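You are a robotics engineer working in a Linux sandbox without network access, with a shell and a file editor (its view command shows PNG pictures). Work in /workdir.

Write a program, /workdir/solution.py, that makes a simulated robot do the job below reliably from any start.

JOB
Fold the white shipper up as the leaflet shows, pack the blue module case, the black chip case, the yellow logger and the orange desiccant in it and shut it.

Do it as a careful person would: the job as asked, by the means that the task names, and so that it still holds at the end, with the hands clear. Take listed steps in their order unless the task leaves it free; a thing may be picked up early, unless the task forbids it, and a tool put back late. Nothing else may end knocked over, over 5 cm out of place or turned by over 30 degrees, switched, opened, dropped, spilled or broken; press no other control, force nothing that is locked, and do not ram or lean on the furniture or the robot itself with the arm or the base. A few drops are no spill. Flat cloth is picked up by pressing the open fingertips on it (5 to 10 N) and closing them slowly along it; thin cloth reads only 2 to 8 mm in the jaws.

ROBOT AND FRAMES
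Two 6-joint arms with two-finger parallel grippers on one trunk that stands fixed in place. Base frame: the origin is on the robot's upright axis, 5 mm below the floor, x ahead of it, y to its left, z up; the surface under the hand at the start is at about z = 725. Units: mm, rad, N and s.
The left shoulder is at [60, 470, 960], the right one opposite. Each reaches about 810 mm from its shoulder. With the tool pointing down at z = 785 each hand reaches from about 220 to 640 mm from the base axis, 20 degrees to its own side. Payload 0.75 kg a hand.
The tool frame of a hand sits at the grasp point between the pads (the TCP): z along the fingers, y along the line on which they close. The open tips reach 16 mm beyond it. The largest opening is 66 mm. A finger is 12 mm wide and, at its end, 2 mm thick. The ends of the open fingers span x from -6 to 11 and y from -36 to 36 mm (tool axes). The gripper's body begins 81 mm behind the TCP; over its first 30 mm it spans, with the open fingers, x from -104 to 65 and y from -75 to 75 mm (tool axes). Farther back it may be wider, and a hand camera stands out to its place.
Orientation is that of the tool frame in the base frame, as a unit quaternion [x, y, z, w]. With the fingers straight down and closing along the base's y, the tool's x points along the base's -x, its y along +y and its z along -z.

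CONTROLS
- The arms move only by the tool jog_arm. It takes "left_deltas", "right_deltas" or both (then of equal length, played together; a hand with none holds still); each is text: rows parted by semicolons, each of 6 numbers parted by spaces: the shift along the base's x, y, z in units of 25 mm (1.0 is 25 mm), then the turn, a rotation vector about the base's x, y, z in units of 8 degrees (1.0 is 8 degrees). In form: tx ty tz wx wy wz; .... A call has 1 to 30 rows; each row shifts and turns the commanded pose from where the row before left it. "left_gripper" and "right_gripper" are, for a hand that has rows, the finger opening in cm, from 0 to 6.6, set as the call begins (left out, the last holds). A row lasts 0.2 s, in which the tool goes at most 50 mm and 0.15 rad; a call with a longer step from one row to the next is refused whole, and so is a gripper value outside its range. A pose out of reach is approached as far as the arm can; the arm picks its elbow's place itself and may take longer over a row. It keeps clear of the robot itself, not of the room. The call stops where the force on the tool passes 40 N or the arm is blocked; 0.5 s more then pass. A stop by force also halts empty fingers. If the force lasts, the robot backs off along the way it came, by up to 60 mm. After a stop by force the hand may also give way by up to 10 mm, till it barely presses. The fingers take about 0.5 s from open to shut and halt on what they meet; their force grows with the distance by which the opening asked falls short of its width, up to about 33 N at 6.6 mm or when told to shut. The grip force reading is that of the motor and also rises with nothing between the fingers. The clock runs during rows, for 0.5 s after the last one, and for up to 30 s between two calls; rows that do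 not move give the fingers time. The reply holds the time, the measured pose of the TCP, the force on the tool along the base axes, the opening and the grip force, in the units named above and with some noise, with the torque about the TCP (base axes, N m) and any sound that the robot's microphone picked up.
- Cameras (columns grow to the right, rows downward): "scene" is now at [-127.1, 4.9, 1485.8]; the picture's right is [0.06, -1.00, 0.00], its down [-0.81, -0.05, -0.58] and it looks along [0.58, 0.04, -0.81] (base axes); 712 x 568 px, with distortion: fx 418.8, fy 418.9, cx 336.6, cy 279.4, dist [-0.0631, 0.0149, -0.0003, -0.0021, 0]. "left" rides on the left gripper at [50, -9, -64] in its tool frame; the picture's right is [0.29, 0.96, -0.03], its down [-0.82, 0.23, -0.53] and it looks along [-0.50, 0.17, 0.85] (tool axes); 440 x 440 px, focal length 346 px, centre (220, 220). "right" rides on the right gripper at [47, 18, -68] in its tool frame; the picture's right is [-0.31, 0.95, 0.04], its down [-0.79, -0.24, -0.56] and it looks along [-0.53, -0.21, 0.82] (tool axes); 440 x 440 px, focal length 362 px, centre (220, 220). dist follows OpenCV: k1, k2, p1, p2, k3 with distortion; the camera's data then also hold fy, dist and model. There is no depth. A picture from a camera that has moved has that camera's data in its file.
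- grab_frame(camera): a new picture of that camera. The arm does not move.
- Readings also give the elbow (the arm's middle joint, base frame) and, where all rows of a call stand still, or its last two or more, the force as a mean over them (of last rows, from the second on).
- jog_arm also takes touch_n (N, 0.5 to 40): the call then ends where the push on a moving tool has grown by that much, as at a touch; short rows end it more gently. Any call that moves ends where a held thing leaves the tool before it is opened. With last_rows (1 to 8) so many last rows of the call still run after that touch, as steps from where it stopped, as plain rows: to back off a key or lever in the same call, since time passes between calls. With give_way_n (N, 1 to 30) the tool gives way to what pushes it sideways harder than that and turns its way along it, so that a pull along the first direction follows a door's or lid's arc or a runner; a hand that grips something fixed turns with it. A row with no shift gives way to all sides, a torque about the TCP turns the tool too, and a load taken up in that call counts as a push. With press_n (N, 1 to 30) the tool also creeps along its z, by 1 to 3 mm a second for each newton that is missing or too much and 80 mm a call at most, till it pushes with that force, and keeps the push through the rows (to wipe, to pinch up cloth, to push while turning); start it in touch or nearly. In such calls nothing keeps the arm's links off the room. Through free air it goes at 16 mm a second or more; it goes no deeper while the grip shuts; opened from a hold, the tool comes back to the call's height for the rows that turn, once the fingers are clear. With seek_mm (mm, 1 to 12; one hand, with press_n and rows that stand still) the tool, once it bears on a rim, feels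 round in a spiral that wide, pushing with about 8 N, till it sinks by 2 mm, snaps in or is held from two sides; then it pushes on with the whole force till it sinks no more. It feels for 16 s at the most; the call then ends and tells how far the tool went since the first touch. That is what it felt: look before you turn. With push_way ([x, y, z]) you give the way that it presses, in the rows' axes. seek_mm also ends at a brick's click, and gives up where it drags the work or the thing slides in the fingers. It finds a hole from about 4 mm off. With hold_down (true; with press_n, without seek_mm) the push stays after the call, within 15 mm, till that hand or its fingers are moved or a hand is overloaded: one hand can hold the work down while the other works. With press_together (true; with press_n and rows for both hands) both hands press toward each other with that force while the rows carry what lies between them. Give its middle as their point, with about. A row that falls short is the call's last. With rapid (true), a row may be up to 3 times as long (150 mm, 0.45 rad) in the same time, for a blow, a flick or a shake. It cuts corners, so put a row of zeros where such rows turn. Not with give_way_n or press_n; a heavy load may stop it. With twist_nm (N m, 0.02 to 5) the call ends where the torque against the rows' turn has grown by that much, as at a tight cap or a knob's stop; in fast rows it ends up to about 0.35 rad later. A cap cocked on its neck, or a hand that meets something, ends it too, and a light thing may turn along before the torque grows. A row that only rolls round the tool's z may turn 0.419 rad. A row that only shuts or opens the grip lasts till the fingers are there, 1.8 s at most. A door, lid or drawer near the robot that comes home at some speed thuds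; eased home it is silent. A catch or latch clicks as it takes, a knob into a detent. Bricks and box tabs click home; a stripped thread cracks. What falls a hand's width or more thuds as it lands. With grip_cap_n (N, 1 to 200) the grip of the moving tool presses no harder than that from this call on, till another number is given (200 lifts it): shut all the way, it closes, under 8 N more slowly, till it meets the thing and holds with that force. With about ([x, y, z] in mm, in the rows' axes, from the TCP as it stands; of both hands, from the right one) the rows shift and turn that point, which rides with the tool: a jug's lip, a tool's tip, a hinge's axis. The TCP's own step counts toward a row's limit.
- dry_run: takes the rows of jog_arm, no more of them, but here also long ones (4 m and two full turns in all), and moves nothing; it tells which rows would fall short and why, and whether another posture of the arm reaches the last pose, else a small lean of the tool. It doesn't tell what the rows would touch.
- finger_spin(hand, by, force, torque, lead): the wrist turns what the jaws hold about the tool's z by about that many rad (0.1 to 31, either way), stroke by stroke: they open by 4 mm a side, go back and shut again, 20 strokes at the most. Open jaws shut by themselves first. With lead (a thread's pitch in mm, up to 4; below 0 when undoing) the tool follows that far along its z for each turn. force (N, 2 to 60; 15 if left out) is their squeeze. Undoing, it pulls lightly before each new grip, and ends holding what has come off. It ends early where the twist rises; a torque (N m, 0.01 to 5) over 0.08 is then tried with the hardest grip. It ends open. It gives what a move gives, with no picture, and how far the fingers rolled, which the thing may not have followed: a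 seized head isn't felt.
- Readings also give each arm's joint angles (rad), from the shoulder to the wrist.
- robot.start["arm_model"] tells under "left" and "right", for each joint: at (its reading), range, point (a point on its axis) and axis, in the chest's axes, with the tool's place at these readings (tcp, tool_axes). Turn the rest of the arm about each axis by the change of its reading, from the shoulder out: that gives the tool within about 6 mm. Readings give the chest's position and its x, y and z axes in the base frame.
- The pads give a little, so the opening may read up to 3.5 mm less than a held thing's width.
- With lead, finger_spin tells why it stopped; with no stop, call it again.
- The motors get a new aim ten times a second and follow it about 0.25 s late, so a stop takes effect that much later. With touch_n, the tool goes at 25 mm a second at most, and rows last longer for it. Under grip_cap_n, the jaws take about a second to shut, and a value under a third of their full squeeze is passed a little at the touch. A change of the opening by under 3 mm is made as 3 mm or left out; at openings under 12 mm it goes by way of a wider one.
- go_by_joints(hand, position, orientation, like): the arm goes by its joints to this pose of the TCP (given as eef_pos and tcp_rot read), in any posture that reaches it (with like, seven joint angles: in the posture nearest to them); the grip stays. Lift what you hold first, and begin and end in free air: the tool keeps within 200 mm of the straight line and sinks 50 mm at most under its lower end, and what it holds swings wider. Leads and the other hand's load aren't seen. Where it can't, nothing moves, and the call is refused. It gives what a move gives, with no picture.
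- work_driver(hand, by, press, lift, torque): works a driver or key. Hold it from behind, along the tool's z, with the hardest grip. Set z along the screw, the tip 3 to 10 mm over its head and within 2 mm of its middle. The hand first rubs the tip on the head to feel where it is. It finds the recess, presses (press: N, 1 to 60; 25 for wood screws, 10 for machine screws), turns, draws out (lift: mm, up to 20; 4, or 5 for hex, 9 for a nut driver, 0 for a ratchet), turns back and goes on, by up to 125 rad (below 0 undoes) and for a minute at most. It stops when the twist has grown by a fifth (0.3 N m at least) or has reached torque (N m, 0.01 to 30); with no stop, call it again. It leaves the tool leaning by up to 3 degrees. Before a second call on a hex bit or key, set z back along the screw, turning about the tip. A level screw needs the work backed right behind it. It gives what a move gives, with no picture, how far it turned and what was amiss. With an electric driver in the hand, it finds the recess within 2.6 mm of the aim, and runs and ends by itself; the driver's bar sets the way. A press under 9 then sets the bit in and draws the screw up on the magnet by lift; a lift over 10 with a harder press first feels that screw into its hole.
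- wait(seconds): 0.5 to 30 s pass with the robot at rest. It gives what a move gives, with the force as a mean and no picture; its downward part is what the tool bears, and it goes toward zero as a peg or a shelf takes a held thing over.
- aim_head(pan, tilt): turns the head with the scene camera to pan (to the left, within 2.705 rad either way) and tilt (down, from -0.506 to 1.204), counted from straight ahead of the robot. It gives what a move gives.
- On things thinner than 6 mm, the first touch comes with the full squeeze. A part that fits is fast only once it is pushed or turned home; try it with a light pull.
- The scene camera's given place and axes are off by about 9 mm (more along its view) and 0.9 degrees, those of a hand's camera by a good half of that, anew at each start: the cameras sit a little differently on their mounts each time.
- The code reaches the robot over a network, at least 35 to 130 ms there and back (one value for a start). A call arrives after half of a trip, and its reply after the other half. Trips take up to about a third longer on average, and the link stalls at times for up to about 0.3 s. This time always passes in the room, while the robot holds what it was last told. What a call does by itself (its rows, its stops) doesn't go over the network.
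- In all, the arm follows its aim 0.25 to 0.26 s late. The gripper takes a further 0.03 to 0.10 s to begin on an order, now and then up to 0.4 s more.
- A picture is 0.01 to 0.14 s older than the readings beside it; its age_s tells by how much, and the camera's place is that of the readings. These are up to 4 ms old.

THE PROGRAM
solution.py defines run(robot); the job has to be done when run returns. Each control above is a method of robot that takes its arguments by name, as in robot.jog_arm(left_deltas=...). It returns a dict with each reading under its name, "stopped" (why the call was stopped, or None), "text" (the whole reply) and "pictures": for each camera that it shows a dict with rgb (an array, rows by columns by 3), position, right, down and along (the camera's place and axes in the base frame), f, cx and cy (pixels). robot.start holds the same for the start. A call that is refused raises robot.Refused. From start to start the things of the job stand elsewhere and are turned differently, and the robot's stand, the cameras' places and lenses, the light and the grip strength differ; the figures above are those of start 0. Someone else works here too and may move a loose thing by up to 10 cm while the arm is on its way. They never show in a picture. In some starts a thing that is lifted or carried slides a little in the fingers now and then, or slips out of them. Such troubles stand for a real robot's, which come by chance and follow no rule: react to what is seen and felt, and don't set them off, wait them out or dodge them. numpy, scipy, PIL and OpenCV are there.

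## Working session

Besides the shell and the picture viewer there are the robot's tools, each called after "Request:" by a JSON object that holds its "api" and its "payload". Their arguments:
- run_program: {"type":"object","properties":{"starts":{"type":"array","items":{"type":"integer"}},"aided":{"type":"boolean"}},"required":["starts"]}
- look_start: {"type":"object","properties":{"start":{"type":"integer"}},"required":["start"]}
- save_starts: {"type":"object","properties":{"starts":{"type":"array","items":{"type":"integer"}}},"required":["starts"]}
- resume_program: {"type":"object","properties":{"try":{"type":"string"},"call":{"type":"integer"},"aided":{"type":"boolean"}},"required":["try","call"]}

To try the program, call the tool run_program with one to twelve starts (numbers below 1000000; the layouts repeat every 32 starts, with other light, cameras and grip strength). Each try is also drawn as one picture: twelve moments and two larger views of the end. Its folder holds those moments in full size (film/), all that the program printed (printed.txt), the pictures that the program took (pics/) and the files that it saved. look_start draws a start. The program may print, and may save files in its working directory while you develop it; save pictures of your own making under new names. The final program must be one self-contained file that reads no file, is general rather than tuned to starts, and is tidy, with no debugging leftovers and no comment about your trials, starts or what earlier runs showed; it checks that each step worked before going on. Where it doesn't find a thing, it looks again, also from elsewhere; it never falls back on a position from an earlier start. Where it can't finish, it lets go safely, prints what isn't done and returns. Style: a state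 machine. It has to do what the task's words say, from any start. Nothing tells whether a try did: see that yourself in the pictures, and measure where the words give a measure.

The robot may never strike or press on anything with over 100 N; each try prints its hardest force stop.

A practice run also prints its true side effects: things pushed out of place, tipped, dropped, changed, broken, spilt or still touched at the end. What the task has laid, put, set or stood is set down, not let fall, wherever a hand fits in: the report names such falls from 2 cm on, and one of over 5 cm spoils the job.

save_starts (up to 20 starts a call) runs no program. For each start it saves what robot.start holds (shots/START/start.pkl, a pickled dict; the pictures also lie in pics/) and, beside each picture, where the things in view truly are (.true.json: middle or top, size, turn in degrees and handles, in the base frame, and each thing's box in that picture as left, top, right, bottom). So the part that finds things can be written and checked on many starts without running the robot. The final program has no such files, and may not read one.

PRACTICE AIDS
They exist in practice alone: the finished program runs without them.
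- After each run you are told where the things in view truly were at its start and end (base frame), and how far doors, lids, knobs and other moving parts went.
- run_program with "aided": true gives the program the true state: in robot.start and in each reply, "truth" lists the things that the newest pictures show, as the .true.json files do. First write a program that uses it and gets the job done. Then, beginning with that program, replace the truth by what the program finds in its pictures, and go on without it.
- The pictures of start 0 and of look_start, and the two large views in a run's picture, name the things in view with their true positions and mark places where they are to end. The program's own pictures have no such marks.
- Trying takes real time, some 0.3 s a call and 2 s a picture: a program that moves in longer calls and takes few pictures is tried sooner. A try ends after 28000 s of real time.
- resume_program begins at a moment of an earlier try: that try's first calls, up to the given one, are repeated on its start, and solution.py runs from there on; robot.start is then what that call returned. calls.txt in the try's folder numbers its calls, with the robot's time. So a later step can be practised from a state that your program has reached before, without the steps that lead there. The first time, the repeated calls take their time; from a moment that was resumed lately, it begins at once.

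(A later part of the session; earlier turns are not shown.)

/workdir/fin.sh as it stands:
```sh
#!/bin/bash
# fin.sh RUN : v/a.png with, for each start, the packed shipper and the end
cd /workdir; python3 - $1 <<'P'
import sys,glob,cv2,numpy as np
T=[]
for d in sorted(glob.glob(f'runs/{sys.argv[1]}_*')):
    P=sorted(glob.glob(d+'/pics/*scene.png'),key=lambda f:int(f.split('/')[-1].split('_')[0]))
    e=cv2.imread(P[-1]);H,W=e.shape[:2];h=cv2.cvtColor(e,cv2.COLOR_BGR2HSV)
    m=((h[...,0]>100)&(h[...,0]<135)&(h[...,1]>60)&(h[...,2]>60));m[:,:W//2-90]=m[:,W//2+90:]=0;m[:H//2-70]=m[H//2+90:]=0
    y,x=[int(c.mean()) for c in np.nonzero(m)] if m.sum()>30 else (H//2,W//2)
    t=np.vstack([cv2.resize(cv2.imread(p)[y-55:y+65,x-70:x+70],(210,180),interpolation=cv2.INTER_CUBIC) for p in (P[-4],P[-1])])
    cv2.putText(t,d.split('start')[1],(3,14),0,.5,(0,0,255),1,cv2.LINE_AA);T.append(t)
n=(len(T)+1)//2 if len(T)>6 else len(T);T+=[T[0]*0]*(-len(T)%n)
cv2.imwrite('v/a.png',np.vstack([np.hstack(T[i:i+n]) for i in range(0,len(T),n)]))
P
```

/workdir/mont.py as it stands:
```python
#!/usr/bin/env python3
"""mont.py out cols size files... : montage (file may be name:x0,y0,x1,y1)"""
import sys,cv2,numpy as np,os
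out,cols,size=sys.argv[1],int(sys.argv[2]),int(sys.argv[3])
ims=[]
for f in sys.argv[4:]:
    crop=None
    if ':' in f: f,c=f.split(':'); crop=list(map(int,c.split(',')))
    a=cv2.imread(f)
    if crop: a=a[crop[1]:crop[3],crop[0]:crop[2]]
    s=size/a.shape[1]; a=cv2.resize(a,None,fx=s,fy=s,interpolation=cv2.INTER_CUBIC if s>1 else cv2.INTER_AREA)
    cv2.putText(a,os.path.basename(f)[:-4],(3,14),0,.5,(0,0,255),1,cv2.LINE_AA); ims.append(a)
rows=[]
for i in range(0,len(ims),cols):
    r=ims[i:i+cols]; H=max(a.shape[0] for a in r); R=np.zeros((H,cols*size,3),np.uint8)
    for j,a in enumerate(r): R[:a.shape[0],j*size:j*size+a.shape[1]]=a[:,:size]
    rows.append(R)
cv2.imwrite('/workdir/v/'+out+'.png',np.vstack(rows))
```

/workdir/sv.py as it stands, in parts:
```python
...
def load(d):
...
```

View /workdir/v/b.png

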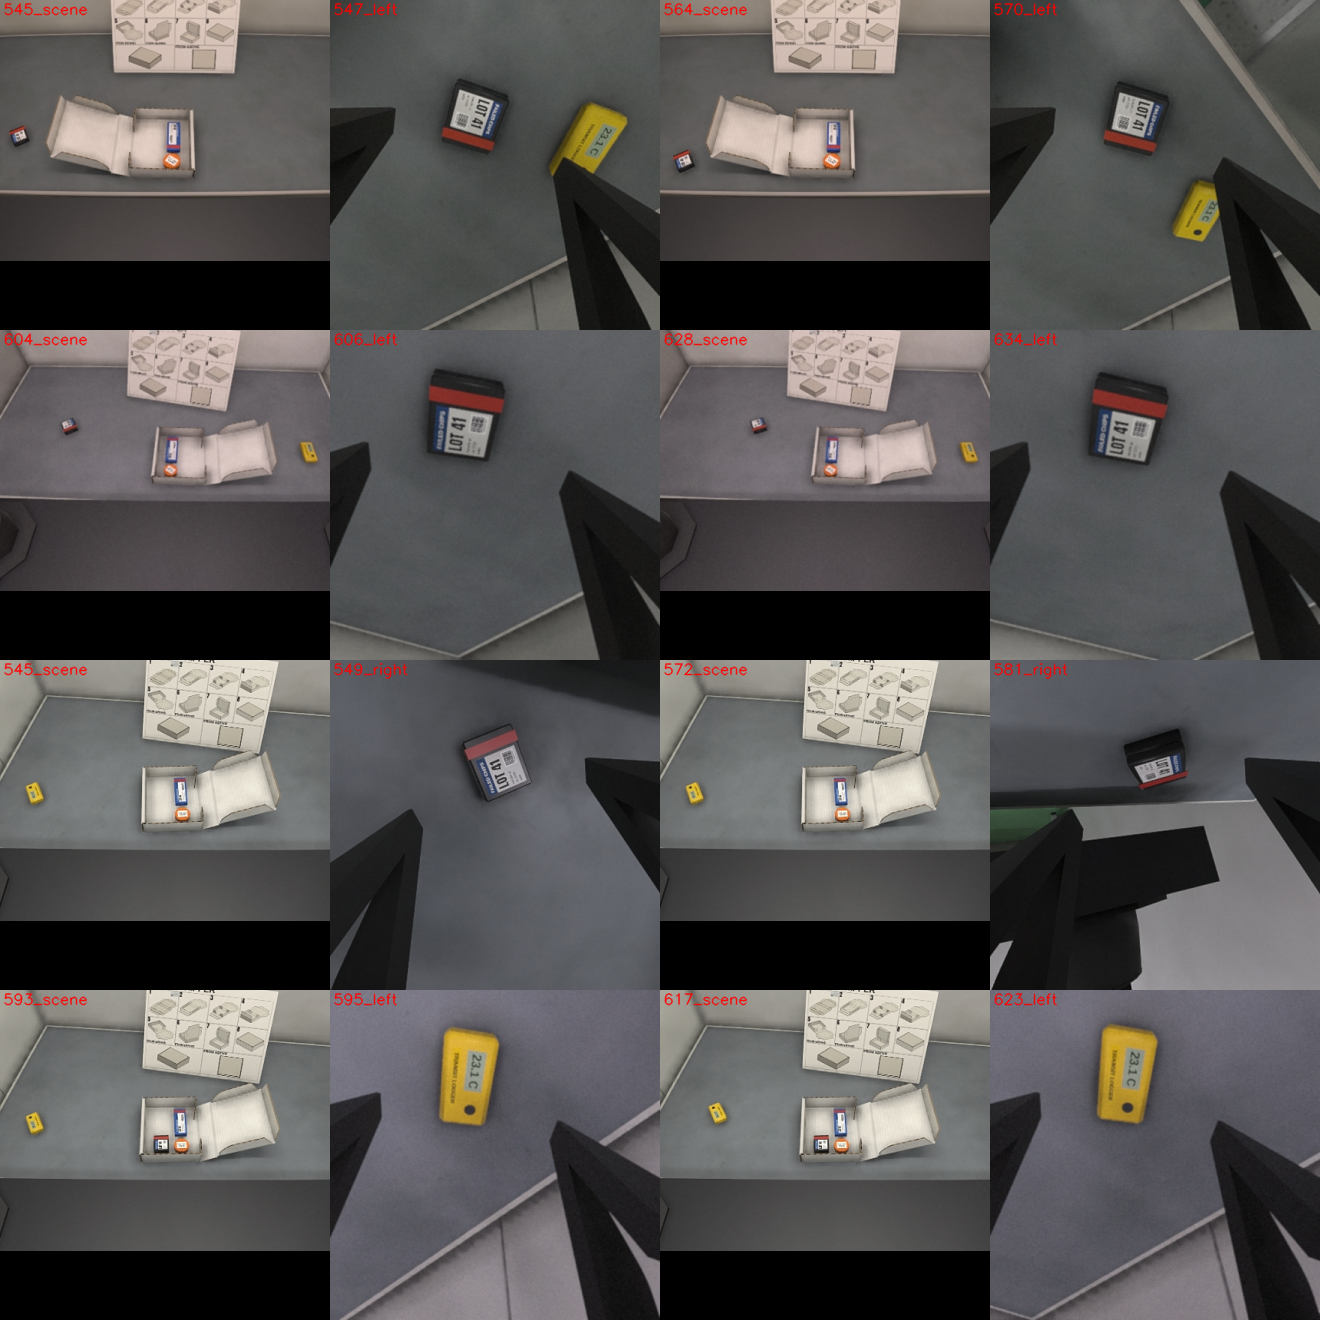

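```bash
cd /workdir; grep -n "def carry" -A42 solution.py; grep -n "def travel" -A40 solution.py; grep -n "def land" -A12 solution.py; python3 - <<'P'
import json
for s,fs in ((156,['547_right','549_right','578_right','581_right','595_left','623_left']),(155,['606_left','634_left']),(152,['547_left','570_left'])):
    for f in fs:
        j=json.load(open(f'/workdir/runs/129_start{s}/pics/{f}.json'));print(s,f,{k:j[k] for k in j if k in('position','along')})
P
sed -n 505,531p runs/129_start156/calls.txt | tr '\n' ';'
```

```text
939:    def carry(self, goal, load):
940-        """Takes a load to above a pose, and no higher than the things in the way call for."""
941-        def clears(tip, height):
942-            return hand_gap(self.raised(tip, height), self.width, self.rig.obstacles, load) > 16
943-
944-        path = [self.aim] + self.swing(self.aim, goal)
945-        needs = maximum_filter1d([next((z for z in range(12, 260, 5) if clears(tip, z)), 260) for tip in path], 3)
946-        heights = np.minimum(np.maximum.accumulate(needs), np.maximum.accumulate(needs[::-1])[::-1])
947-        self.go(*map(self.raised, path, heights), step=38)
948-
949-    def land(self, goal, **how):
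950-        """Goes straight to a pose, and gently over the last centimetre."""
951-        near = between(goal, self.aim, min(1, 10 / max(norm(goal[:3, 3] - self.aim[:3, 3]), 1)))
952-        self.play(self.through(near, step=15) + line(near, goal, 3), **how)
953-
954-    def stay(self, rows=1, **how):
955-        self.play([self.aim] * rows, **how)
956-
957-    def anchor(self):
958-        """Makes the pose in which the hand was stopped its aim, so that it pushes just as it is told to."""
959-        self.target, self.drift = self.q, np.zeros(6)
960-
961-    def press(self, force):
962-        """Bears on what the hand is about to touch, with a force that counts from where that stops it."""
963-        self.stay(3, push=0.6 * force)
964-        stopped = shift(z=(self.tip - self.aim)[2, 3]) @ self.aim
965-        for share in (0.7, 0.85, 1):
966-            self.play([stopped] * 2, push=share * force)
967-            if self.load > 28:
968-                return
969-
970-    def rise(self, height, **how):
971-        if self.push.any():
972-            self.stay(push=np.zeros(3))
973-        self.go(self.raised(self.aim, height), **how)
974-
975-    def view(self, slack=1):
976-        picture = self.rig.picture(self.name)
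977-        self.q = backward(self.name, camera_pose(picture) @ inv(self.mount))
978-        return View(picture, self.tip @ self.mount @ self.flaws.seat, self.parts(slack)[:2])
979-
980-
981-class Rig:
936:    def travel(self, goal, **how):
937-        self.play(self.route(goal) + [goal], **how)
938-
939-    def carry(self, goal, load):
940-        """Takes a load to above a pose, and no higher than the things in the way call for."""
941-        def clears(tip, height):
942-            return hand_gap(self.raised(tip, height), self.width, self.rig.obstacles, load) > 16
943-
944-        path = [self.aim] + self.swing(self.aim, goal)
945-        needs = maximum_filter1d([next((z for z in range(12, 260, 5) if clears(tip, z)), 260) for tip in path], 3)
946-        heights = np.minimum(np.maximum.accumulate(needs), np.maximum.accumulate(needs[::-1])[::-1])
947-        self.go(*map(self.raised, path, heights), step=38)
948-
949-    def land(self, goal, **how):
950-        """Goes straight to a pose, and gently over the last centimetre."""
951-        near = between(goal, self.aim, min(1, 10 / max(norm(goal[:3, 3] - self.aim[:3, 3]), 1)))
952-        self.play(self.through(near, step=15) + line(near, goal, 3), **how)
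953-
954-    def stay(self, rows=1, **how):
955-        self.play([self.aim] * rows, **how)
956-
957-    def anchor(self):
958-        """Makes the pose in which the hand was stopped its aim, so that it pushes just as it is told to."""
959-        self.target, self.drift = self.q, np.zeros(6)
960-
961-    def press(self, force):
962-        """Bears on what the hand is about to touch, with a force that counts from where that stops it."""
963-        self.stay(3, push=0.6 * force)
964-        stopped = shift(z=(self.tip - self.aim)[2, 3]) @ self.aim
965-        for share in (0.7, 0.85, 1):
966-            self.play([stopped] * 2, push=share * force)
967-            if self.load > 28:
968-                return
969-
970-    def rise(self, height, **how):
971-        if self.push.any():
972-            self.stay(push=np.zeros(3))
973-        self.go(self.raised(self.aim, height), **how)
974-
975-    def view(self, slack=1):
976-        picture = self.rig.picture(self.name)
949:    def land(self, goal, **how):
950-        """Goes straight to a pose, and gently over the last centimetre."""
951-        near = between(goal, self.aim, min(1, 10 / max(norm(goal[:3, 3] - self.aim[:3, 3]), 1)))
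952-        self.play(self.through(near, step=15) + line(near, goal, 3), **how)
953-
954-    def stay(self, rows=1, **how):
955-        self.play([self.aim] * rows, **how)
956-
957-    def anchor(self):
958-        """Makes the pose in which the hand was stopped its aim, so that it pushes just as it is told to."""
959-        self.target, self.drift = self.q, np.zeros(6)
960-
961-    def press(self, force):
156 547_right {'position': [300.9, -634.5, 932.8], 'along': [-0.0652, 0.5651, -0.8225]}
156 549_right {'position': [260.1, -592.6, 948.6], 'along': [0.2065, 0.202, -0.9573]}
156 578_right {'position': [291.9, -535.8, 946.2], 'along': [-0.0527, 0.2756, -0.9598]}
156 581_right {'position': [404.8, -432.9, 831.0], 'along': [-0.8664, -0.404, -0.2936]}
156 595_left {'position': [345.5, 388.8, 933.0], 'along': [0.4301, 0.443, -0.7866]}
156 623_left {'position': [386.9, 323.8, 932.5], 'along': [0.4234, 0.4647, -0.7778]}
155 606_left {'position': [460.5, 381.6, 935.5], 'along': [0.4014, 0.4426, -0.8019]}
155 634_left {'position': [460.8, 272.4, 934.3], 'along': [0.4307, 0.4179, -0.7999]}
152 547_left {'position': [349.1, 377.0, 940.4], 'along': [0.3599, 0.4076, -0.8392]}
152 570_left {'position': [260.0, 341.6, 940.8], 'along': [0.3739, 0.3912, -0.8409]}
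505 1250.7 s grab_frame;506 1254.3 s jog_arm;507 1254.4 s grab_frame;508 1258.1 s jog_arm;509 1258.2 s grab_frame;510 1259.8 s jog_arm;511 1262.0 s jog_arm;512 1264.0 s jog_arm;513 1265.2 s jog_arm;514 1266.4 s jog_arm;515 1267.2 s go_by_joints;516 1268.0 s go_by_joints;517 1274.5 s jog_arm;518 1275.7 s jog_arm;519 1276.5 s go_by_joints;520 1277.5 s jog_arm;521 1278.3 s go_by_joints;522 1279.3 s jog_arm;523 1280.2 s go_by_joints;524 1281.2 s jog_arm;525 1282.0 s go_by_joints;526 1282.9 s jog_arm;527 1283.8 s go_by_joints;528 1286.6 s jog_arm;529 1287.4 s go_by_joints;530 1288.4 s jog_arm;531 1293.4 s jog_arm;
```

```bash
cd /workdir; P=runs/129_start; ./mont.py b 2 640 ${P}156/pics/545_scene.png ${P}156/pics/576_scene.png
```

```text
(no output)
```

View /workdir/v/b.png

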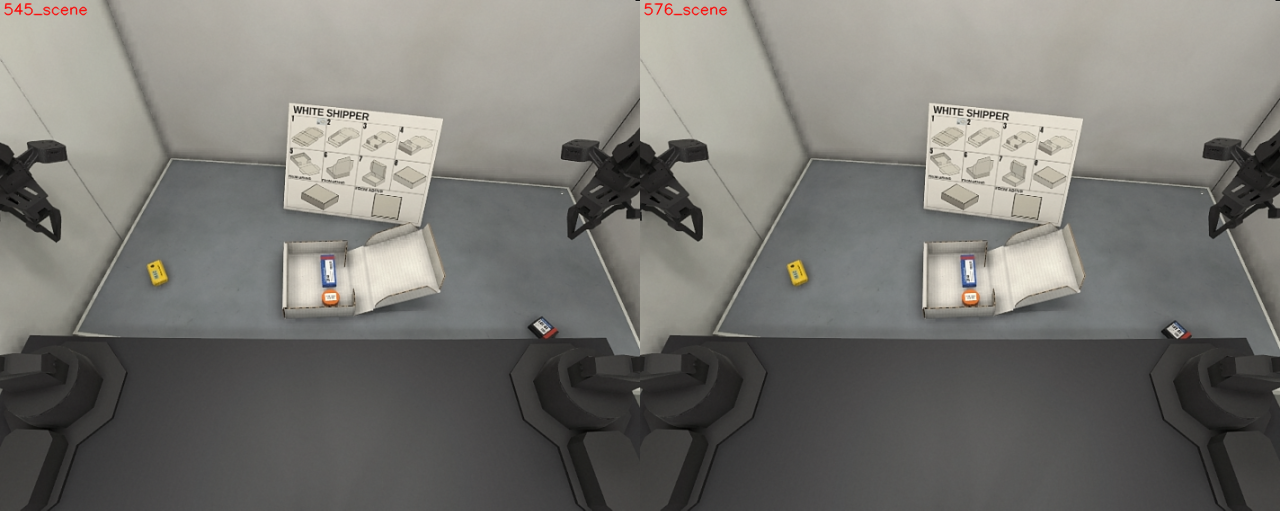

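Request:
{"api": "run_program", "payload": {"starts": [160,161,162,163,164,165,166,167,168,169,171]}}

```text
start 160: the program ran to its end; ended at 1411 s after 562 calls; force stops 0; side effects: none; picture: runs/130_start160/film.png
truly, at the start (base frame, mm): white shipper middle [369.0, -32.0, 726.0], turned 9.0 degrees; blue module case middle [428.0, -376.0, 733.0], turned 161.0 degrees; white shipper inside top [369.0, -30.0, 728.0], turned 9.0 degrees; black chip case middle [675.0, 209.0, 734.0], turned -13.0 degrees; yellow logger middle [284.0, -324.0, 734.0], turned -10.0 degrees; orange desiccant middle [325.0, 382.0, 735.0], turned 145.0 degrees; white shipper lid middle [335.0, 182.0, 726.0], turned to -0.0 degrees (shut 90.0, open 0.0); white shipper back wall middle [352.0, 78.0, 726.0], turned to -0.0 degrees (shut 90.0, open 0.0); white shipper left lid wing middle [220.0, 167.0, 726.0], turned to 0.0 degrees (shut 90.0, open 0.0); white shipper left back ear middle [227.0, 57.0, 726.0], turned to 0.0 degrees (shut 90.0, open 0.0); white shipper right lid wing middle [449.0, 204.0, 726.0], turned to 0.0 degrees (shut 90.0, open 0.0); white shipper lid flap middle [319.0, 283.0, 726.0], turned to 0.0 degrees (shut 90.0, open 0.0); white shipper inner wall middle [395.0, -197.0, 726.0], turned to -0.0 degrees (shut 90.0, open 0.0); white shipper wall top middle [391.0, -170.0, 726.0], turned to -0.0 degrees (shut 90.0, open 0.0); white shipper right back ear middle [476.0, 97.0, 726.0], turned to 0.0 degrees (shut 90.0, open 0.0); white shipper front wall middle [386.0, -142.0, 726.0], turned to -0.0 degrees (shut 90.0, open 0.0)
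truly, at the end (base frame, mm): black chip case middle [440.0, 27.0, 737.0], turned 1.0 degrees
truly, parts that move: white shipper lid turns from 90 (shut) to 0 (open) degrees: -0 at the start, -10.3 to 93.7 on the way, 93.7 at the end; white shipper back wall turns from 90 (shut) to 0 (open) degrees: -0 at the start, -0.1 to 90.5 on the way, 87.6 at the end; white shipper left lid wing turns from 90 (shut) to 0 (open) degrees: 0 at the start, 0 to 147.9 on the way, 88.2 at the end; white shipper left back ear turns from 90 (shut) to 0 (open) degrees: 0 at the start, -34.6 to 149.6 on the way, 89.4 at the end; white shipper right lid wing turns from 90 (shut) to 0 (open) degrees: 0 at the start, 0 to 152.9 on the way, 91.1 at the end; white shipper lid flap turns from 90 (shut) to 0 (open) degrees: 0 at the start, -17.4 to 121.3 on the way, 86 at the end; white shipper inner wall turns from 90 (shut) to 0 (open) degrees: -0 at the start, -0 to 118.7 on the way, 89 at the end; white shipper wall top turns from 90 (shut) to 0 (open) degrees: -0 at the start, -0.5 to 91.4 on the way, 90.1 at the end
pack: the blue module case is not in the jaws
pack: the yellow logger is not in the jaws

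start 161: the program ran to its end; ended at 1315 s after 523 calls; force stops 0; side effects: none; picture: runs/130_start161/film.png
truly, at the start (base frame, mm): white shipper middle [417.0, -49.0, 723.0], turned -15.0 degrees; blue module case middle [543.0, 409.0, 729.0], turned 127.0 degrees; white shipper inside top [418.0, -48.0, 724.0], turned -15.0 degrees; black chip case middle [328.0, 369.0, 730.0], turned -92.0 degrees; yellow logger middle [348.0, -454.0, 730.0], turned 32.0 degrees; orange desiccant middle [423.0, -308.0, 730.0], turned 84.0 degrees; white shipper wall top middle [382.0, -184.0, 723.0], turned to -0.0 degrees (shut 90.0, open 0.0); white shipper front wall middle [389.0, -157.0, 723.0], turned to -0.0 degrees (shut 90.0, open 0.0); white shipper inner wall middle [375.0, -210.0, 723.0], turned to -0.0 degrees (shut 90.0, open 0.0); white shipper left front ear middle [267.0, -126.0, 723.0], turned to -0.0 degrees (shut 90.0, open 0.0); white shipper right front ear middle [511.0, -190.0, 723.0], turned to -0.0 degrees (shut 90.0, open 0.0); white shipper left side middle [295.0, -17.0, 723.0], turned to 0.0 degrees (shut 90.0, open 0.0); white shipper left back ear middle [323.0, 90.0, 723.0], turned to 0.0 degrees (shut 90.0, open 0.0); white shipper right side middle [539.0, -81.0, 723.0], turned to 0.0 degrees (shut 90.0, open 0.0); white shipper left lid wing middle [361.0, 193.0, 723.0], turned to 0.0 degrees (shut 90.0, open 0.0); white shipper back wall middle [445.0, 58.0, 723.0], turned to -0.0 degrees (shut 90.0, open 0.0)
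truly, at the end (base frame, mm): black chip case middle [356.0, -27.0, 733.0], turned 0.0 degrees
truly, parts that move: white shipper wall top turns from 90 (shut) to 0 (open) degrees: -0 at the start, -0 to 91.1 on the way, 91 at the end; white shipper front wall turns from 90 (shut) to 0 (open) degrees: -0 at the start, -0.1 to 93.2 on the way, 89.4 at the end; white shipper inner wall turns from 90 (shut) to 0 (open) degrees: -0 at the start, -0 to 110.4 on the way, 88.2 at the end; white shipper left front ear turns from 90 (shut) to 0 (open) degrees: -0 at the start, -28.6 to 135.6 on the way, 89.6 at the end; white shipper right front ear turns from 90 (shut) to 0 (open) degrees: -0 at the start, -62.5 to 137.9 on the way, 89.6 at the end; white shipper left side turns from 90 (shut) to 0 (open) degrees: 0 at the start, 0 to 147.1 on the way, 89.5 at the end; white shipper left back ear turns from 90 (shut) to 0 (open) degrees: 0 at the start, -28.6 to 149.9 on the way, 89.4 at the end; white shipper right side turns from 90 (shut) to 0 (open) degrees: 0 at the start, 0 to 156.1 on the way, 89.5 at the end

start 162: the program ran to its end; ended at 1333 s after 546 calls; force stops 0; side effects: none; picture: runs/130_start162/film.png
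truly, at the start (base frame, mm): white shipper middle [375.0, 72.0, 716.0], turned 22.0 degrees; blue module case middle [436.0, 469.0, 723.0], turned 14.0 degrees; white shipper inside top [375.0, 74.0, 717.0], turned 22.0 degrees; black chip case middle [424.0, -349.0, 723.0], turned 164.0 degrees; yellow logger middle [515.0, -306.0, 724.0], turned 74.0 degrees; orange desiccant middle [308.0, 514.0, 723.0], turned 5.0 degrees; white shipper inner wall middle [439.0, -81.0, 716.0], turned to -0.0 degrees (shut 90.0, open 0.0); white shipper wall top middle [428.0, -56.0, 716.0], turned to -0.0 degrees (shut 90.0, open 0.0); white shipper front wall middle [418.0, -30.0, 716.0], turned to -0.0 degrees (shut 90.0, open 0.0); white shipper left front ear middle [302.0, -80.0, 716.0], turned to -0.0 degrees (shut 90.0, open 0.0); white shipper right lid wing middle [398.0, 321.0, 716.0], turned to 0.0 degrees (shut 90.0, open 0.0); white shipper right front ear middle [535.0, 17.0, 716.0], turned to -0.0 degrees (shut 90.0, open 0.0); white shipper right back ear middle [449.0, 223.0, 716.0], turned to 0.0 degrees (shut 90.0, open 0.0); white shipper left side middle [259.0, 24.0, 716.0], turned to 0.0 degrees (shut 90.0, open 0.0); white shipper lid middle [292.0, 273.0, 716.0], turned to 0.0 degrees (shut 90.0, open 0.0); white shipper back wall middle [333.0, 175.0, 716.0], turned to -0.0 degrees (shut 90.0, open 0.0)
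truly, at the end (base frame, mm): orange desiccant middle [333.0, 34.0, 726.0], turned 33.0 degrees
truly, parts that move: white shipper inner wall turns from 90 (shut) to 0 (open) degrees: -0 at the start, -0 to 111.3 on the way, 87.9 at the end; white shipper wall top turns from 90 (shut) to 0 (open) degrees: -0 at the start, -0 to 91.6 on the way, 91.3 at the end; white shipper front wall turns from 90 (shut) to 0 (open) degrees: -0 at the start, -0 to 92.9 on the way, 89.4 at the end; white shipper left front ear turns from 90 (shut) to 0 (open) degrees: -0 at the start, -28 to 132.9 on the way, 89.6 at the end; white shipper right lid wing turns from 90 (shut) to 0 (open) degrees: 0 at the start, 0 to 147.4 on the way, 87.9 at the end; white shipper right front ear turns from 90 (shut) to 0 (open) degrees: -0 at the start, -22.8 to 136.3 on the way, 89.6 at the end; white shipper right back ear turns from 90 (shut) to 0 (open) degrees: 0 at the start, -9.7 to 162.8 on the way, 89.5 at the end; white shipper left side turns from 90 (shut) to 0 (open) degrees: 0 at the start, 0 to 146.9 on the way, 89.7 at the end

start 163: the program ran to its end; ended at 1573 s after 632 calls; force stops 0; side effects: none; picture: runs/130_start163/film.png
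truly, at the start (base frame, mm): white shipper middle [371.0, -73.0, 730.0], turned 35.0 degrees; blue module case middle [330.0, -387.0, 736.0], turned -78.0 degrees; white shipper inside top [370.0, -72.0, 731.0], turned 35.0 degrees; black chip case middle [306.0, 377.0, 737.0], turned -78.0 degrees; yellow logger middle [416.0, 246.0, 738.0], turned 72.0 degrees; orange desiccant middle [553.0, -306.0, 738.0], turned -19.0 degrees; white shipper front wall middle [435.0, -165.0, 730.0], turned to -0.0 degrees (shut 90.0, open 0.0); white shipper wall top middle [451.0, -188.0, 730.0], turned to -0.0 degrees (shut 90.0, open 0.0); white shipper left front ear middle [332.0, -238.0, 730.0], turned to -0.0 degrees (shut 90.0, open 0.0); white shipper inner wall middle [466.0, -210.0, 730.0], turned to -0.0 degrees (shut 90.0, open 0.0); white shipper right back ear middle [411.0, 89.0, 730.0], turned to 0.0 degrees (shut 90.0, open 0.0); white shipper left side middle [268.0, -146.0, 730.0], turned to 0.0 degrees (shut 90.0, open 0.0); white shipper back wall middle [308.0, 18.0, 730.0], turned to -0.0 degrees (shut 90.0, open 0.0); white shipper right lid wing middle [340.0, 174.0, 730.0], turned to 0.0 degrees (shut 90.0, open 0.0); white shipper lid middle [247.0, 105.0, 730.0], turned to -0.0 degrees (shut 90.0, open 0.0); white shipper right front ear middle [539.0, -94.0, 730.0], turned to -0.0 degrees (shut 90.0, open 0.0)
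truly, at the end (base frame, mm): yellow logger middle [354.0, 34.0, 741.0], turned 1.0 degrees
truly, parts that move: white shipper front wall turns from 90 (shut) to 0 (open) degrees: -0 at the start, -0 to 93 on the way, 89.4 at the end; white shipper wall top turns from 90 (shut) to 0 (open) degrees: -0 at the start, -1 to 91.2 on the way, 91 at the end; white shipper left front ear turns from 90 (shut) to 0 (open) degrees: -0 at the start, -36.2 to 132.7 on the way, 89.6 at the end; white shipper inner wall turns from 90 (shut) to 0 (open) degrees: -0 at the start, -0 to 113.1 on the way, 88.2 at the end; white shipper right back ear turns from 90 (shut) to 0 (open) degrees: 0 at the start, -42.1 to 169.3 on the way, 89.6 at the end; white shipper left side turns from 90 (shut) to 0 (open) degrees: 0 at the start, 0 to 148.8 on the way, 89.6 at the end; white shipper back wall turns from 90 (shut) to 0 (open) degrees: -0 at the start, -0.2 to 90.5 on the way, 87.5 at the end; white shipper right lid wing turns from 90 (shut) to 0 (open) degrees: 0 at the start, 0 to 148.9 on the way, 88.4 at the end

start 164: the program ran to its end; ended at 1319 s after 518 calls; force stops 0; side effects: none; picture: runs/130_start164/film.png
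truly, at the start (base frame, mm): white shipper middle [457.0, -125.0, 727.0], turned 35.0 degrees; blue module case middle [607.0, -408.0, 733.0], turned 83.0 degrees; white shipper inside top [456.0, -124.0, 728.0], turned 35.0 degrees; black chip case middle [489.0, 293.0, 734.0], turned -96.0 degrees; yellow logger middle [392.0, 414.0, 734.0], turned -62.0 degrees; orange desiccant middle [303.0, -411.0, 735.0], turned 161.0 degrees; white shipper left side middle [354.0, -198.0, 727.0], turned to 0.0 degrees (shut 90.0, open 0.0); white shipper left front ear middle [419.0, -290.0, 727.0], turned to -0.0 degrees (shut 90.0, open 0.0); white shipper left back ear middle [290.0, -108.0, 727.0], turned to 0.0 degrees (shut 90.0, open 0.0); white shipper front wall middle [521.0, -216.0, 727.0], turned to -0.0 degrees (shut 90.0, open 0.0); white shipper back wall middle [393.0, -34.0, 727.0], turned to -0.0 degrees (shut 90.0, open 0.0); white shipper wall top middle [537.0, -239.0, 727.0], turned to -0.0 degrees (shut 90.0, open 0.0); white shipper inner wall middle [553.0, -261.0, 727.0], turned to -0.0 degrees (shut 90.0, open 0.0); white shipper left lid wing middle [235.0, -12.0, 727.0], turned to 0.0 degrees (shut 90.0, open 0.0); white shipper right side middle [560.0, -52.0, 727.0], turned to 0.0 degrees (shut 90.0, open 0.0); white shipper lid middle [331.0, 52.0, 727.0], turned to 0.0 degrees (shut 90.0, open 0.0)
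truly, at the end (base frame, mm): white shipper middle [398.0, -1.0, 727.0], turned 2.0 degrees; blue module case middle [430.0, -35.0, 736.0], turned 2.0 degrees; black chip case middle [444.0, 30.0, 737.0], turned 2.0 degrees; yellow logger middle [361.0, 28.0, 737.0], turned 2.0 degrees
truly, parts that move: white shipper left side turns from 90 (shut) to 0 (open) degrees: 0 at the start, 0 to 146.7 on the way, 89.6 at the end; white shipper left front ear turns from 90 (shut) to 0 (open) degrees: -0 at the start, -27.9 to 130.5 on the way, 89.6 at the end; white shipper left back ear turns from 90 (shut) to 0 (open) degrees: 0 at the start, -27.9 to 147.6 on the way, 89.4 at the end; white shipper front wall turns from 90 (shut) to 0 (open) degrees: -0 at the start, -0.1 to 93.4 on the way, 89.4 at the end; white shipper back wall turns from 90 (shut) to 0 (open) degrees: -0 at the start, -0.1 to 90.5 on the way, 87.5 at the end; white shipper wall top turns from 90 (shut) to 0 (open) degrees: -0 at the start, -0.9 to 90.9 on the way, 90.8 at the end; white shipper inner wall turns from 90 (shut) to 0 (open) degrees: -0 at the start, -0 to 114.3 on the way, 88.4 at the end; white shipper left lid wing turns from 90 (shut) to 0 (open) degrees: 0 at the start, 0 to 152 on the way, 90.8 at the end

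start 165: the program ran to its end; ended at 1646 s after 703 calls; force stops 0; side effects: none; picture: runs/130_start165/film.png
truly, at the start (base frame, mm): white shipper middle [448.0, -92.0, 726.0], turned 33.0 degrees; blue module case middle [337.0, 446.0, 734.0], turned -40.0 degrees; white shipper inside top [447.0, -91.0, 728.0], turned 33.0 degrees; black chip case middle [534.0, 261.0, 733.0], turned 125.0 degrees; yellow logger middle [494.0, -440.0, 734.0], turned -24.0 degrees; orange desiccant middle [401.0, -312.0, 735.0], turned -64.0 degrees; white shipper left side middle [342.0, -160.0, 726.0], turned to 0.0 degrees (shut 90.0, open 0.0); white shipper left front ear middle [403.0, -255.0, 726.0], turned to -0.0 degrees (shut 90.0, open 0.0); white shipper front wall middle [509.0, -186.0, 726.0], turned to -0.0 degrees (shut 90.0, open 0.0); white shipper left back ear middle [282.0, -67.0, 726.0], turned to 0.0 degrees (shut 90.0, open 0.0); white shipper wall top middle [524.0, -209.0, 726.0], turned to -0.0 degrees (shut 90.0, open 0.0); white shipper inner wall middle [538.0, -232.0, 726.0], turned to -0.0 degrees (shut 90.0, open 0.0); white shipper lid middle [331.0, 91.0, 726.0], turned to -0.0 degrees (shut 90.0, open 0.0); white shipper back wall middle [388.0, 2.0, 726.0], turned to -0.0 degrees (shut 90.0, open 0.0); white shipper lid flap middle [276.0, 176.0, 726.0], turned to 0.0 degrees (shut 90.0, open 0.0); white shipper right lid wing middle [427.0, 156.0, 726.0], turned to 0.0 degrees (shut 90.0, open 0.0)
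truly, at the end (base frame, mm): black chip case middle [344.0, -35.0, 736.0], turned 178.0 degrees
truly, parts that move: white shipper left side turns from 90 (shut) to 0 (open) degrees: 0 at the start, 0 to 146.6 on the way, 91.5 at the end; white shipper left front ear turns from 90 (shut) to 0 (open) degrees: -0 at the start, -27.9 to 135.8 on the way, 89.6 at the end; white shipper front wall turns from 90 (shut) to 0 (open) degrees: -0 at the start, -0.3 to 93 on the way, 89.4 at the end; white shipper left back ear turns from 90 (shut) to 0 (open) degrees: 0 at the start, -27.9 to 154 on the way, 91.4 at the end; white shipper wall top turns from 90 (shut) to 0 (open) degrees: -0 at the start, -0.6 to 91.6 on the way, 91.3 at the end; white shipper inner wall turns from 90 (shut) to 0 (open) degrees: -0 at the start, -0 to 110.8 on the way, 87.8 at the end; white shipper lid turns from 90 (shut) to 0 (open) degrees: -0 at the start, -16.7 to 93.9 on the way, 93.9 at the end; white shipper back wall turns from 90 (shut) to 0 (open) degrees: -0 at the start, -0.2 to 90.7 on the way, 87.5 at the end
shut: the lid does not stay down
shut: the shipper does not look as it should
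square: the shipper has moved

start 166: the program ran to its end; ended at 1244 s after 491 calls; force stops 0; side effects: none; picture: runs/130_start166/film.png
truly, at the start (base frame, mm): white shipper middle [429.0, -38.0, 723.0], turned -7.0 degrees; blue module case middle [392.0, -317.0, 730.0], turned -166.0 degrees; white shipper inside top [429.0, -36.0, 724.0], turned -7.0 degrees; black chip case middle [481.0, -437.0, 731.0], turned -106.0 degrees; yellow logger middle [481.0, 470.0, 730.0], turned 26.0 degrees; orange desiccant middle [434.0, 357.0, 730.0], turned 120.0 degrees; white shipper inner wall middle [409.0, -203.0, 723.0], turned to -0.0 degrees (shut 90.0, open 0.0); white shipper wall top middle [412.0, -176.0, 723.0], turned to -0.0 degrees (shut 90.0, open 0.0); white shipper front wall middle [416.0, -148.0, 723.0], turned to -0.0 degrees (shut 90.0, open 0.0); white shipper right front ear middle [541.0, -164.0, 723.0], turned to -0.0 degrees (shut 90.0, open 0.0); white shipper left lid wing middle [340.0, 195.0, 723.0], turned to 0.0 degrees (shut 90.0, open 0.0); white shipper left front ear middle [290.0, -134.0, 723.0], turned to -0.0 degrees (shut 90.0, open 0.0); white shipper lid middle [455.0, 178.0, 723.0], turned to 0.0 degrees (shut 90.0, open 0.0); white shipper left back ear middle [317.0, 87.0, 723.0], turned to 0.0 degrees (shut 90.0, open 0.0); white shipper back wall middle [442.0, 73.0, 723.0], turned to -0.0 degrees (shut 90.0, open 0.0); white shipper lid flap middle [467.0, 279.0, 723.0], turned to 0.0 degrees (shut 90.0, open 0.0)
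truly, at the end (base frame, mm): yellow logger middle [426.0, 29.0, 733.0], turned 2.0 degrees
truly, parts that move: white shipper inner wall turns from 90 (shut) to 0 (open) degrees: -0 at the start, -0 to 115.3 on the way, 88.2 at the end; white shipper wall top turns from 90 (shut) to 0 (open) degrees: -0 at the start, -0 to 91.2 on the way, 91 at the end; white shipper front wall turns from 90 (shut) to 0 (open) degrees: -0 at the start, -0.1 to 92.7 on the way, 89.4 at the end; white shipper right front ear turns from 90 (shut) to 0 (open) degrees: -0 at the start, -20.8 to 133.5 on the way, 89.6 at the end; white shipper left lid wing turns from 90 (shut) to 0 (open) degrees: 0 at the start, 0 to 149.6 on the way, 89.3 at the end; white shipper left front ear turns from 90 (shut) to 0 (open) degrees: -0 at the start, -29.8 to 134.3 on the way, 89.6 at the end; white shipper lid turns from 90 (shut) to 0 (open) degrees: 0 at the start, -10.6 to 94.2 on the way, 94.2 at the end; white shipper left back ear turns from 90 (shut) to 0 (open) degrees: 0 at the start, -29.8 to 148.6 on the way, 89.4 at the end

start 167: the program ran to its end; ended at 1308 s after 510 calls; force stops 0; side effects: none; picture: runs/130_start167/film.png
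truly, at the start (base frame, mm): white shipper middle [443.0, -56.0, 717.0], turned 11.0 degrees; blue module case middle [545.0, -388.0, 723.0], turned -109.0 degrees; white shipper inside top [443.0, -55.0, 718.0], turned 11.0 degrees; black chip case middle [335.0, 446.0, 724.0], turned 71.0 degrees; yellow logger middle [459.0, -474.0, 724.0], turned 98.0 degrees; orange desiccant middle [458.0, 402.0, 724.0], turned -28.0 degrees; white shipper wall top middle [469.0, -193.0, 717.0], turned to -0.0 degrees (shut 90.0, open 0.0); white shipper front wall middle [463.0, -166.0, 717.0], turned to -0.0 degrees (shut 90.0, open 0.0); white shipper inner wall middle [474.0, -220.0, 717.0], turned to -0.0 degrees (shut 90.0, open 0.0); white shipper left front ear middle [340.0, -190.0, 717.0], turned to -0.0 degrees (shut 90.0, open 0.0); white shipper left side middle [319.0, -80.0, 717.0], turned to 0.0 degrees (shut 90.0, open 0.0); white shipper right front ear middle [587.0, -144.0, 717.0], turned to -0.0 degrees (shut 90.0, open 0.0); white shipper left lid wing middle [288.0, 139.0, 717.0], turned to 0.0 degrees (shut 90.0, open 0.0); white shipper lid middle [403.0, 157.0, 717.0], turned to 0.0 degrees (shut 90.0, open 0.0); white shipper left back ear middle [299.0, 29.0, 717.0], turned to 0.0 degrees (shut 90.0, open 0.0); white shipper right side middle [567.0, -33.0, 717.0], turned to 0.0 degrees (shut 90.0, open 0.0)
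truly, at the end (base frame, mm): black chip case middle [444.0, 26.0, 727.0], turned 179.0 degrees
truly, parts that move: white shipper wall top turns from 90 (shut) to 0 (open) degrees: -0 at the start, -0.6 to 91 on the way, 90.8 at the end; white shipper front wall turns from 90 (shut) to 0 (open) degrees: -0 at the start, -0.2 to 93.3 on the way, 89.4 at the end; white shipper inner wall turns from 90 (shut) to 0 (open) degrees: -0 at the start, -0.1 to 116.5 on the way, 88.4 at the end; white shipper left front ear turns from 90 (shut) to 0 (open) degrees: -0 at the start, -27.9 to 135.2 on the way, 89.6 at the end; white shipper left side turns from 90 (shut) to 0 (open) degrees: 0 at the start, 0 to 146.8 on the way, 89.6 at the end; white shipper right front ear turns from 90 (shut) to 0 (open) degrees: -0 at the start, -18.6 to 130.6 on the way, 89.6 at the end; white shipper left lid wing turns from 90 (shut) to 0 (open) degrees: 0 at the start, 0 to 150.7 on the way, 89.5 at the end; white shipper lid turns from 90 (shut) to 0 (open) degrees: 0 at the start, -14.5 to 93 on the way, 93 at the end

start 168: the program ran to its end; ended at 1329 s after 531 calls; force stops 0; side effects: none; picture: runs/130_start168/film.png
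truly, at the start (base frame, mm): white shipper middle [420.0, -82.0, 731.0], turned -18.0 degrees; blue module case middle [435.0, -424.0, 738.0], turned -140.0 degrees; white shipper inside top [421.0, -81.0, 732.0], turned -18.0 degrees; black chip case middle [504.0, 342.0, 738.0], turned 120.0 degrees; yellow logger middle [257.0, -328.0, 738.0], turned -111.0 degrees; orange desiccant middle [567.0, 418.0, 738.0], turned -78.0 degrees; white shipper left lid wing middle [378.0, 163.0, 731.0], turned to 0.0 degrees (shut 90.0, open 0.0); white shipper left back ear middle [335.0, 62.0, 731.0], turned to 0.0 degrees (shut 90.0, open 0.0); white shipper lid middle [487.0, 124.0, 731.0], turned to 0.0 degrees (shut 90.0, open 0.0); white shipper back wall middle [455.0, 24.0, 731.0], turned to -0.0 degrees (shut 90.0, open 0.0); white shipper front wall middle [386.0, -188.0, 731.0], turned to -0.0 degrees (shut 90.0, open 0.0); white shipper wall top middle [377.0, -215.0, 731.0], turned to -0.0 degrees (shut 90.0, open 0.0); white shipper inner wall middle [369.0, -241.0, 731.0], turned to -0.0 degrees (shut 90.0, open 0.0); white shipper left front ear middle [266.0, -150.0, 731.0], turned to -0.0 degrees (shut 90.0, open 0.0); white shipper lid flap middle [519.0, 221.0, 731.0], turned to 0.0 degrees (shut 90.0, open 0.0); white shipper left side middle [300.0, -43.0, 731.0], turned to 0.0 degrees (shut 90.0, open 0.0)
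truly, at the end (base frame, mm): black chip case middle [436.0, 22.0, 741.0], turned -2.0 degrees
truly, parts that move: white shipper left lid wing turns from 90 (shut) to 0 (open) degrees: 0 at the start, -0.3 to 148.9 on the way, 88.7 at the end; white shipper left back ear turns from 90 (shut) to 0 (open) degrees: 0 at the start, -27.9 to 149.1 on the way, 89.4 at the end; white shipper lid turns from 90 (shut) to 0 (open) degrees: 0 at the start, -19.5 to 94.7 on the way, 94.6 at the end; white shipper back wall turns from 90 (shut) to 0 (open) degrees: -0 at the start, -0 to 90.5 on the way, 87.5 at the end; white shipper front wall turns from 90 (shut) to 0 (open) degrees: -0 at the start, -0.2 to 92.7 on the way, 89.4 at the end; white shipper wall top turns from 90 (shut) to 0 (open) degrees: -0 at the start, -0.4 to 91.9 on the way, 91.7 at the end; white shipper inner wall turns from 90 (shut) to 0 (open) degrees: -0 at the start, -0 to 114.4 on the way, 87.5 at the end; white shipper left front ear turns from 90 (shut) to 0 (open) degrees: -0 at the start, -27.9 to 132.8 on the way, 89.6 at the end

start 169: the program ran to its end; ended at 1448 s after 584 calls; force stops 0; side effects: none; picture: runs/130_start169/film.png
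truly, at the start (base frame, mm): white shipper middle [411.0, -48.0, 721.0], turned 2.0 degrees; blue module case middle [406.0, 456.0, 728.0], turned 25.0 degrees; white shipper inside top [411.0, -47.0, 722.0], turned 2.0 degrees; black chip case middle [479.0, -405.0, 728.0], turned 137.0 degrees; yellow logger middle [465.0, 383.0, 728.0], turned 12.0 degrees; orange desiccant middle [338.0, -381.0, 728.0], turned 18.0 degrees; white shipper lid middle [403.0, 169.0, 721.0], turned to 0.0 degrees (shut 90.0, open 0.0); white shipper left lid wing middle [287.0, 168.0, 721.0], turned to 0.0 degrees (shut 90.0, open 0.0); white shipper lid flap middle [400.0, 270.0, 721.0], turned to 0.0 degrees (shut 90.0, open 0.0); white shipper back wall middle [407.0, 63.0, 721.0], turned to -0.0 degrees (shut 90.0, open 0.0); white shipper right lid wing middle [519.0, 176.0, 721.0], turned to 0.0 degrees (shut 90.0, open 0.0); white shipper left back ear middle [281.0, 58.0, 721.0], turned to 0.0 degrees (shut 90.0, open 0.0); white shipper right back ear middle [533.0, 67.0, 721.0], turned to 0.0 degrees (shut 90.0, open 0.0); white shipper inner wall middle [417.0, -215.0, 721.0], turned to -0.0 degrees (shut 90.0, open 0.0); white shipper wall top middle [416.0, -187.0, 721.0], turned to -0.0 degrees (shut 90.0, open 0.0); white shipper front wall middle [415.0, -160.0, 721.0], turned to -0.0 degrees (shut 90.0, open 0.0)
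truly, at the end (base frame, mm): yellow logger middle [354.0, -45.0, 731.0], turned -2.0 degrees
truly, parts that move: white shipper lid turns from 90 (shut) to 0 (open) degrees: 0 at the start, -13.3 to 93.5 on the way, 93.5 at the end; white shipper left lid wing turns from 90 (shut) to 0 (open) degrees: 0 at the start, 0 to 152.6 on the way, 90.6 at the end; white shipper lid flap turns from 90 (shut) to 0 (open) degrees: 0 at the start, -16.3 to 122.2 on the way, 86.2 at the end; white shipper back wall turns from 90 (shut) to 0 (open) degrees: -0 at the start, -0.3 to 90.5 on the way, 87.5 at the end; white shipper right lid wing turns from 90 (shut) to 0 (open) degrees: 0 at the start, 0 to 148.7 on the way, 88.4 at the end; white shipper left back ear turns from 90 (shut) to 0 (open) degrees: 0 at the start, -33 to 147.8 on the way, 89.4 at the end; white shipper right back ear turns from 90 (shut) to 0 (open) degrees: 0 at the start, -22.8 to 165.9 on the way, 89.5 at the end; white shipper inner wall turns from 90 (shut) to 0 (open) degrees: -0 at the start, -0 to 114.9 on the way, 88.1 at the end

start 171: the program ran to its end; ended at 1342 s after 528 calls; force stops 0; side effects: none; picture: runs/130_start171/film.png
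truly, at the start (base frame, mm): white shipper middle [456.0, -57.0, 712.0], turned 21.0 degrees; blue module case middle [369.0, -369.0, 718.0], turned 156.0 degrees; white shipper inside top [455.0, -55.0, 713.0], turned 21.0 degrees; black chip case middle [465.0, 437.0, 720.0], turned -69.0 degrees; yellow logger middle [344.0, -275.0, 719.0], turned 45.0 degrees; orange desiccant middle [373.0, 487.0, 721.0], turned 176.0 degrees; white shipper left side middle [338.0, -101.0, 712.0], turned to 0.0 degrees (shut 90.0, open 0.0); white shipper left front ear middle [378.0, -206.0, 712.0], turned to -0.0 degrees (shut 90.0, open 0.0); white shipper left back ear middle [299.0, 3.0, 712.0], turned to 0.0 degrees (shut 90.0, open 0.0); white shipper lid middle [380.0, 147.0, 712.0], turned to 0.0 degrees (shut 90.0, open 0.0); white shipper left lid wing middle [270.0, 109.0, 712.0], turned to 0.0 degrees (shut 90.0, open 0.0); white shipper front wall middle [495.0, -161.0, 712.0], turned to -0.0 degrees (shut 90.0, open 0.0); white shipper back wall middle [417.0, 47.0, 712.0], turned to -0.0 degrees (shut 90.0, open 0.0); white shipper lid flap middle [344.0, 242.0, 712.0], turned to 0.0 degrees (shut 90.0, open 0.0); white shipper wall top middle [505.0, -187.0, 712.0], turned to -0.0 degrees (shut 90.0, open 0.0); white shipper inner wall middle [515.0, -213.0, 712.0], turned to -0.0 degrees (shut 90.0, open 0.0)
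truly, at the end (base frame, mm): black chip case middle [444.0, 30.0, 723.0], turned 1.0 degrees
truly, parts that move: white shipper left side turns from 90 (shut) to 0 (open) degrees: 0 at the start, 0 to 146.8 on the way, 89.6 at the end; white shipper left front ear turns from 90 (shut) to 0 (open) degrees: -0 at the start, -27.9 to 131.2 on the way, 89.6 at the end; white shipper left back ear turns from 90 (shut) to 0 (open) degrees: 0 at the start, -27.9 to 146.2 on the way, 89.4 at the end; white shipper lid turns from 90 (shut) to 0 (open) degrees: 0 at the start, -19.9 to 94.3 on the way, 94.3 at the end; white shipper left lid wing turns from 90 (shut) to 0 (open) degrees: 0 at the start, 0 to 148.8 on the way, 88.8 at the end; white shipper front wall turns from 90 (shut) to 0 (open) degrees: -0 at the start, -0.5 to 93.3 on the way, 89.4 at the end; white shipper back wall turns from 90 (shut) to 0 (open) degrees: -0 at the start, -0.3 to 90.5 on the way, 87.5 at the end; white shipper lid flap turns from 90 (shut) to 0 (open) degrees: 0 at the start, -16.8 to 122 on the way, 85.4 at the end
pack: the orange desiccant is not in the jaws
```

```bash
cd /workdir; ./fin.sh 130; ls runs/130_start165/pics | grep png | tail -28 | tr '\n' ' '; ls runs/130_start165/film
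```

```text
575_scene.png 596_scene.png 610_scene.png 612_scene.png 614_scene.png 621_scene.png 623_scene.png 630_scene.png 632_scene.png 639_scene.png 641_scene.png 648_scene.png 650_scene.png 657_scene.png 659_scene.png 665_scene.png 679_scene.png 681_scene.png 683_scene.png 690_scene.png 692_scene.png 706_scene.png 708_scene.png 710_scene.png 717_scene.png 719_scene.png 725_scene.png 745_scene.png 00_0s.png
01_397s.png
02_762s.png
03_982s.png
04_1195s.png
05_1353s.png
06_1410s.png
07_1458s.png
08_1507s.png
09_1536s.png
10_1563s.png
11_1646s.png
```

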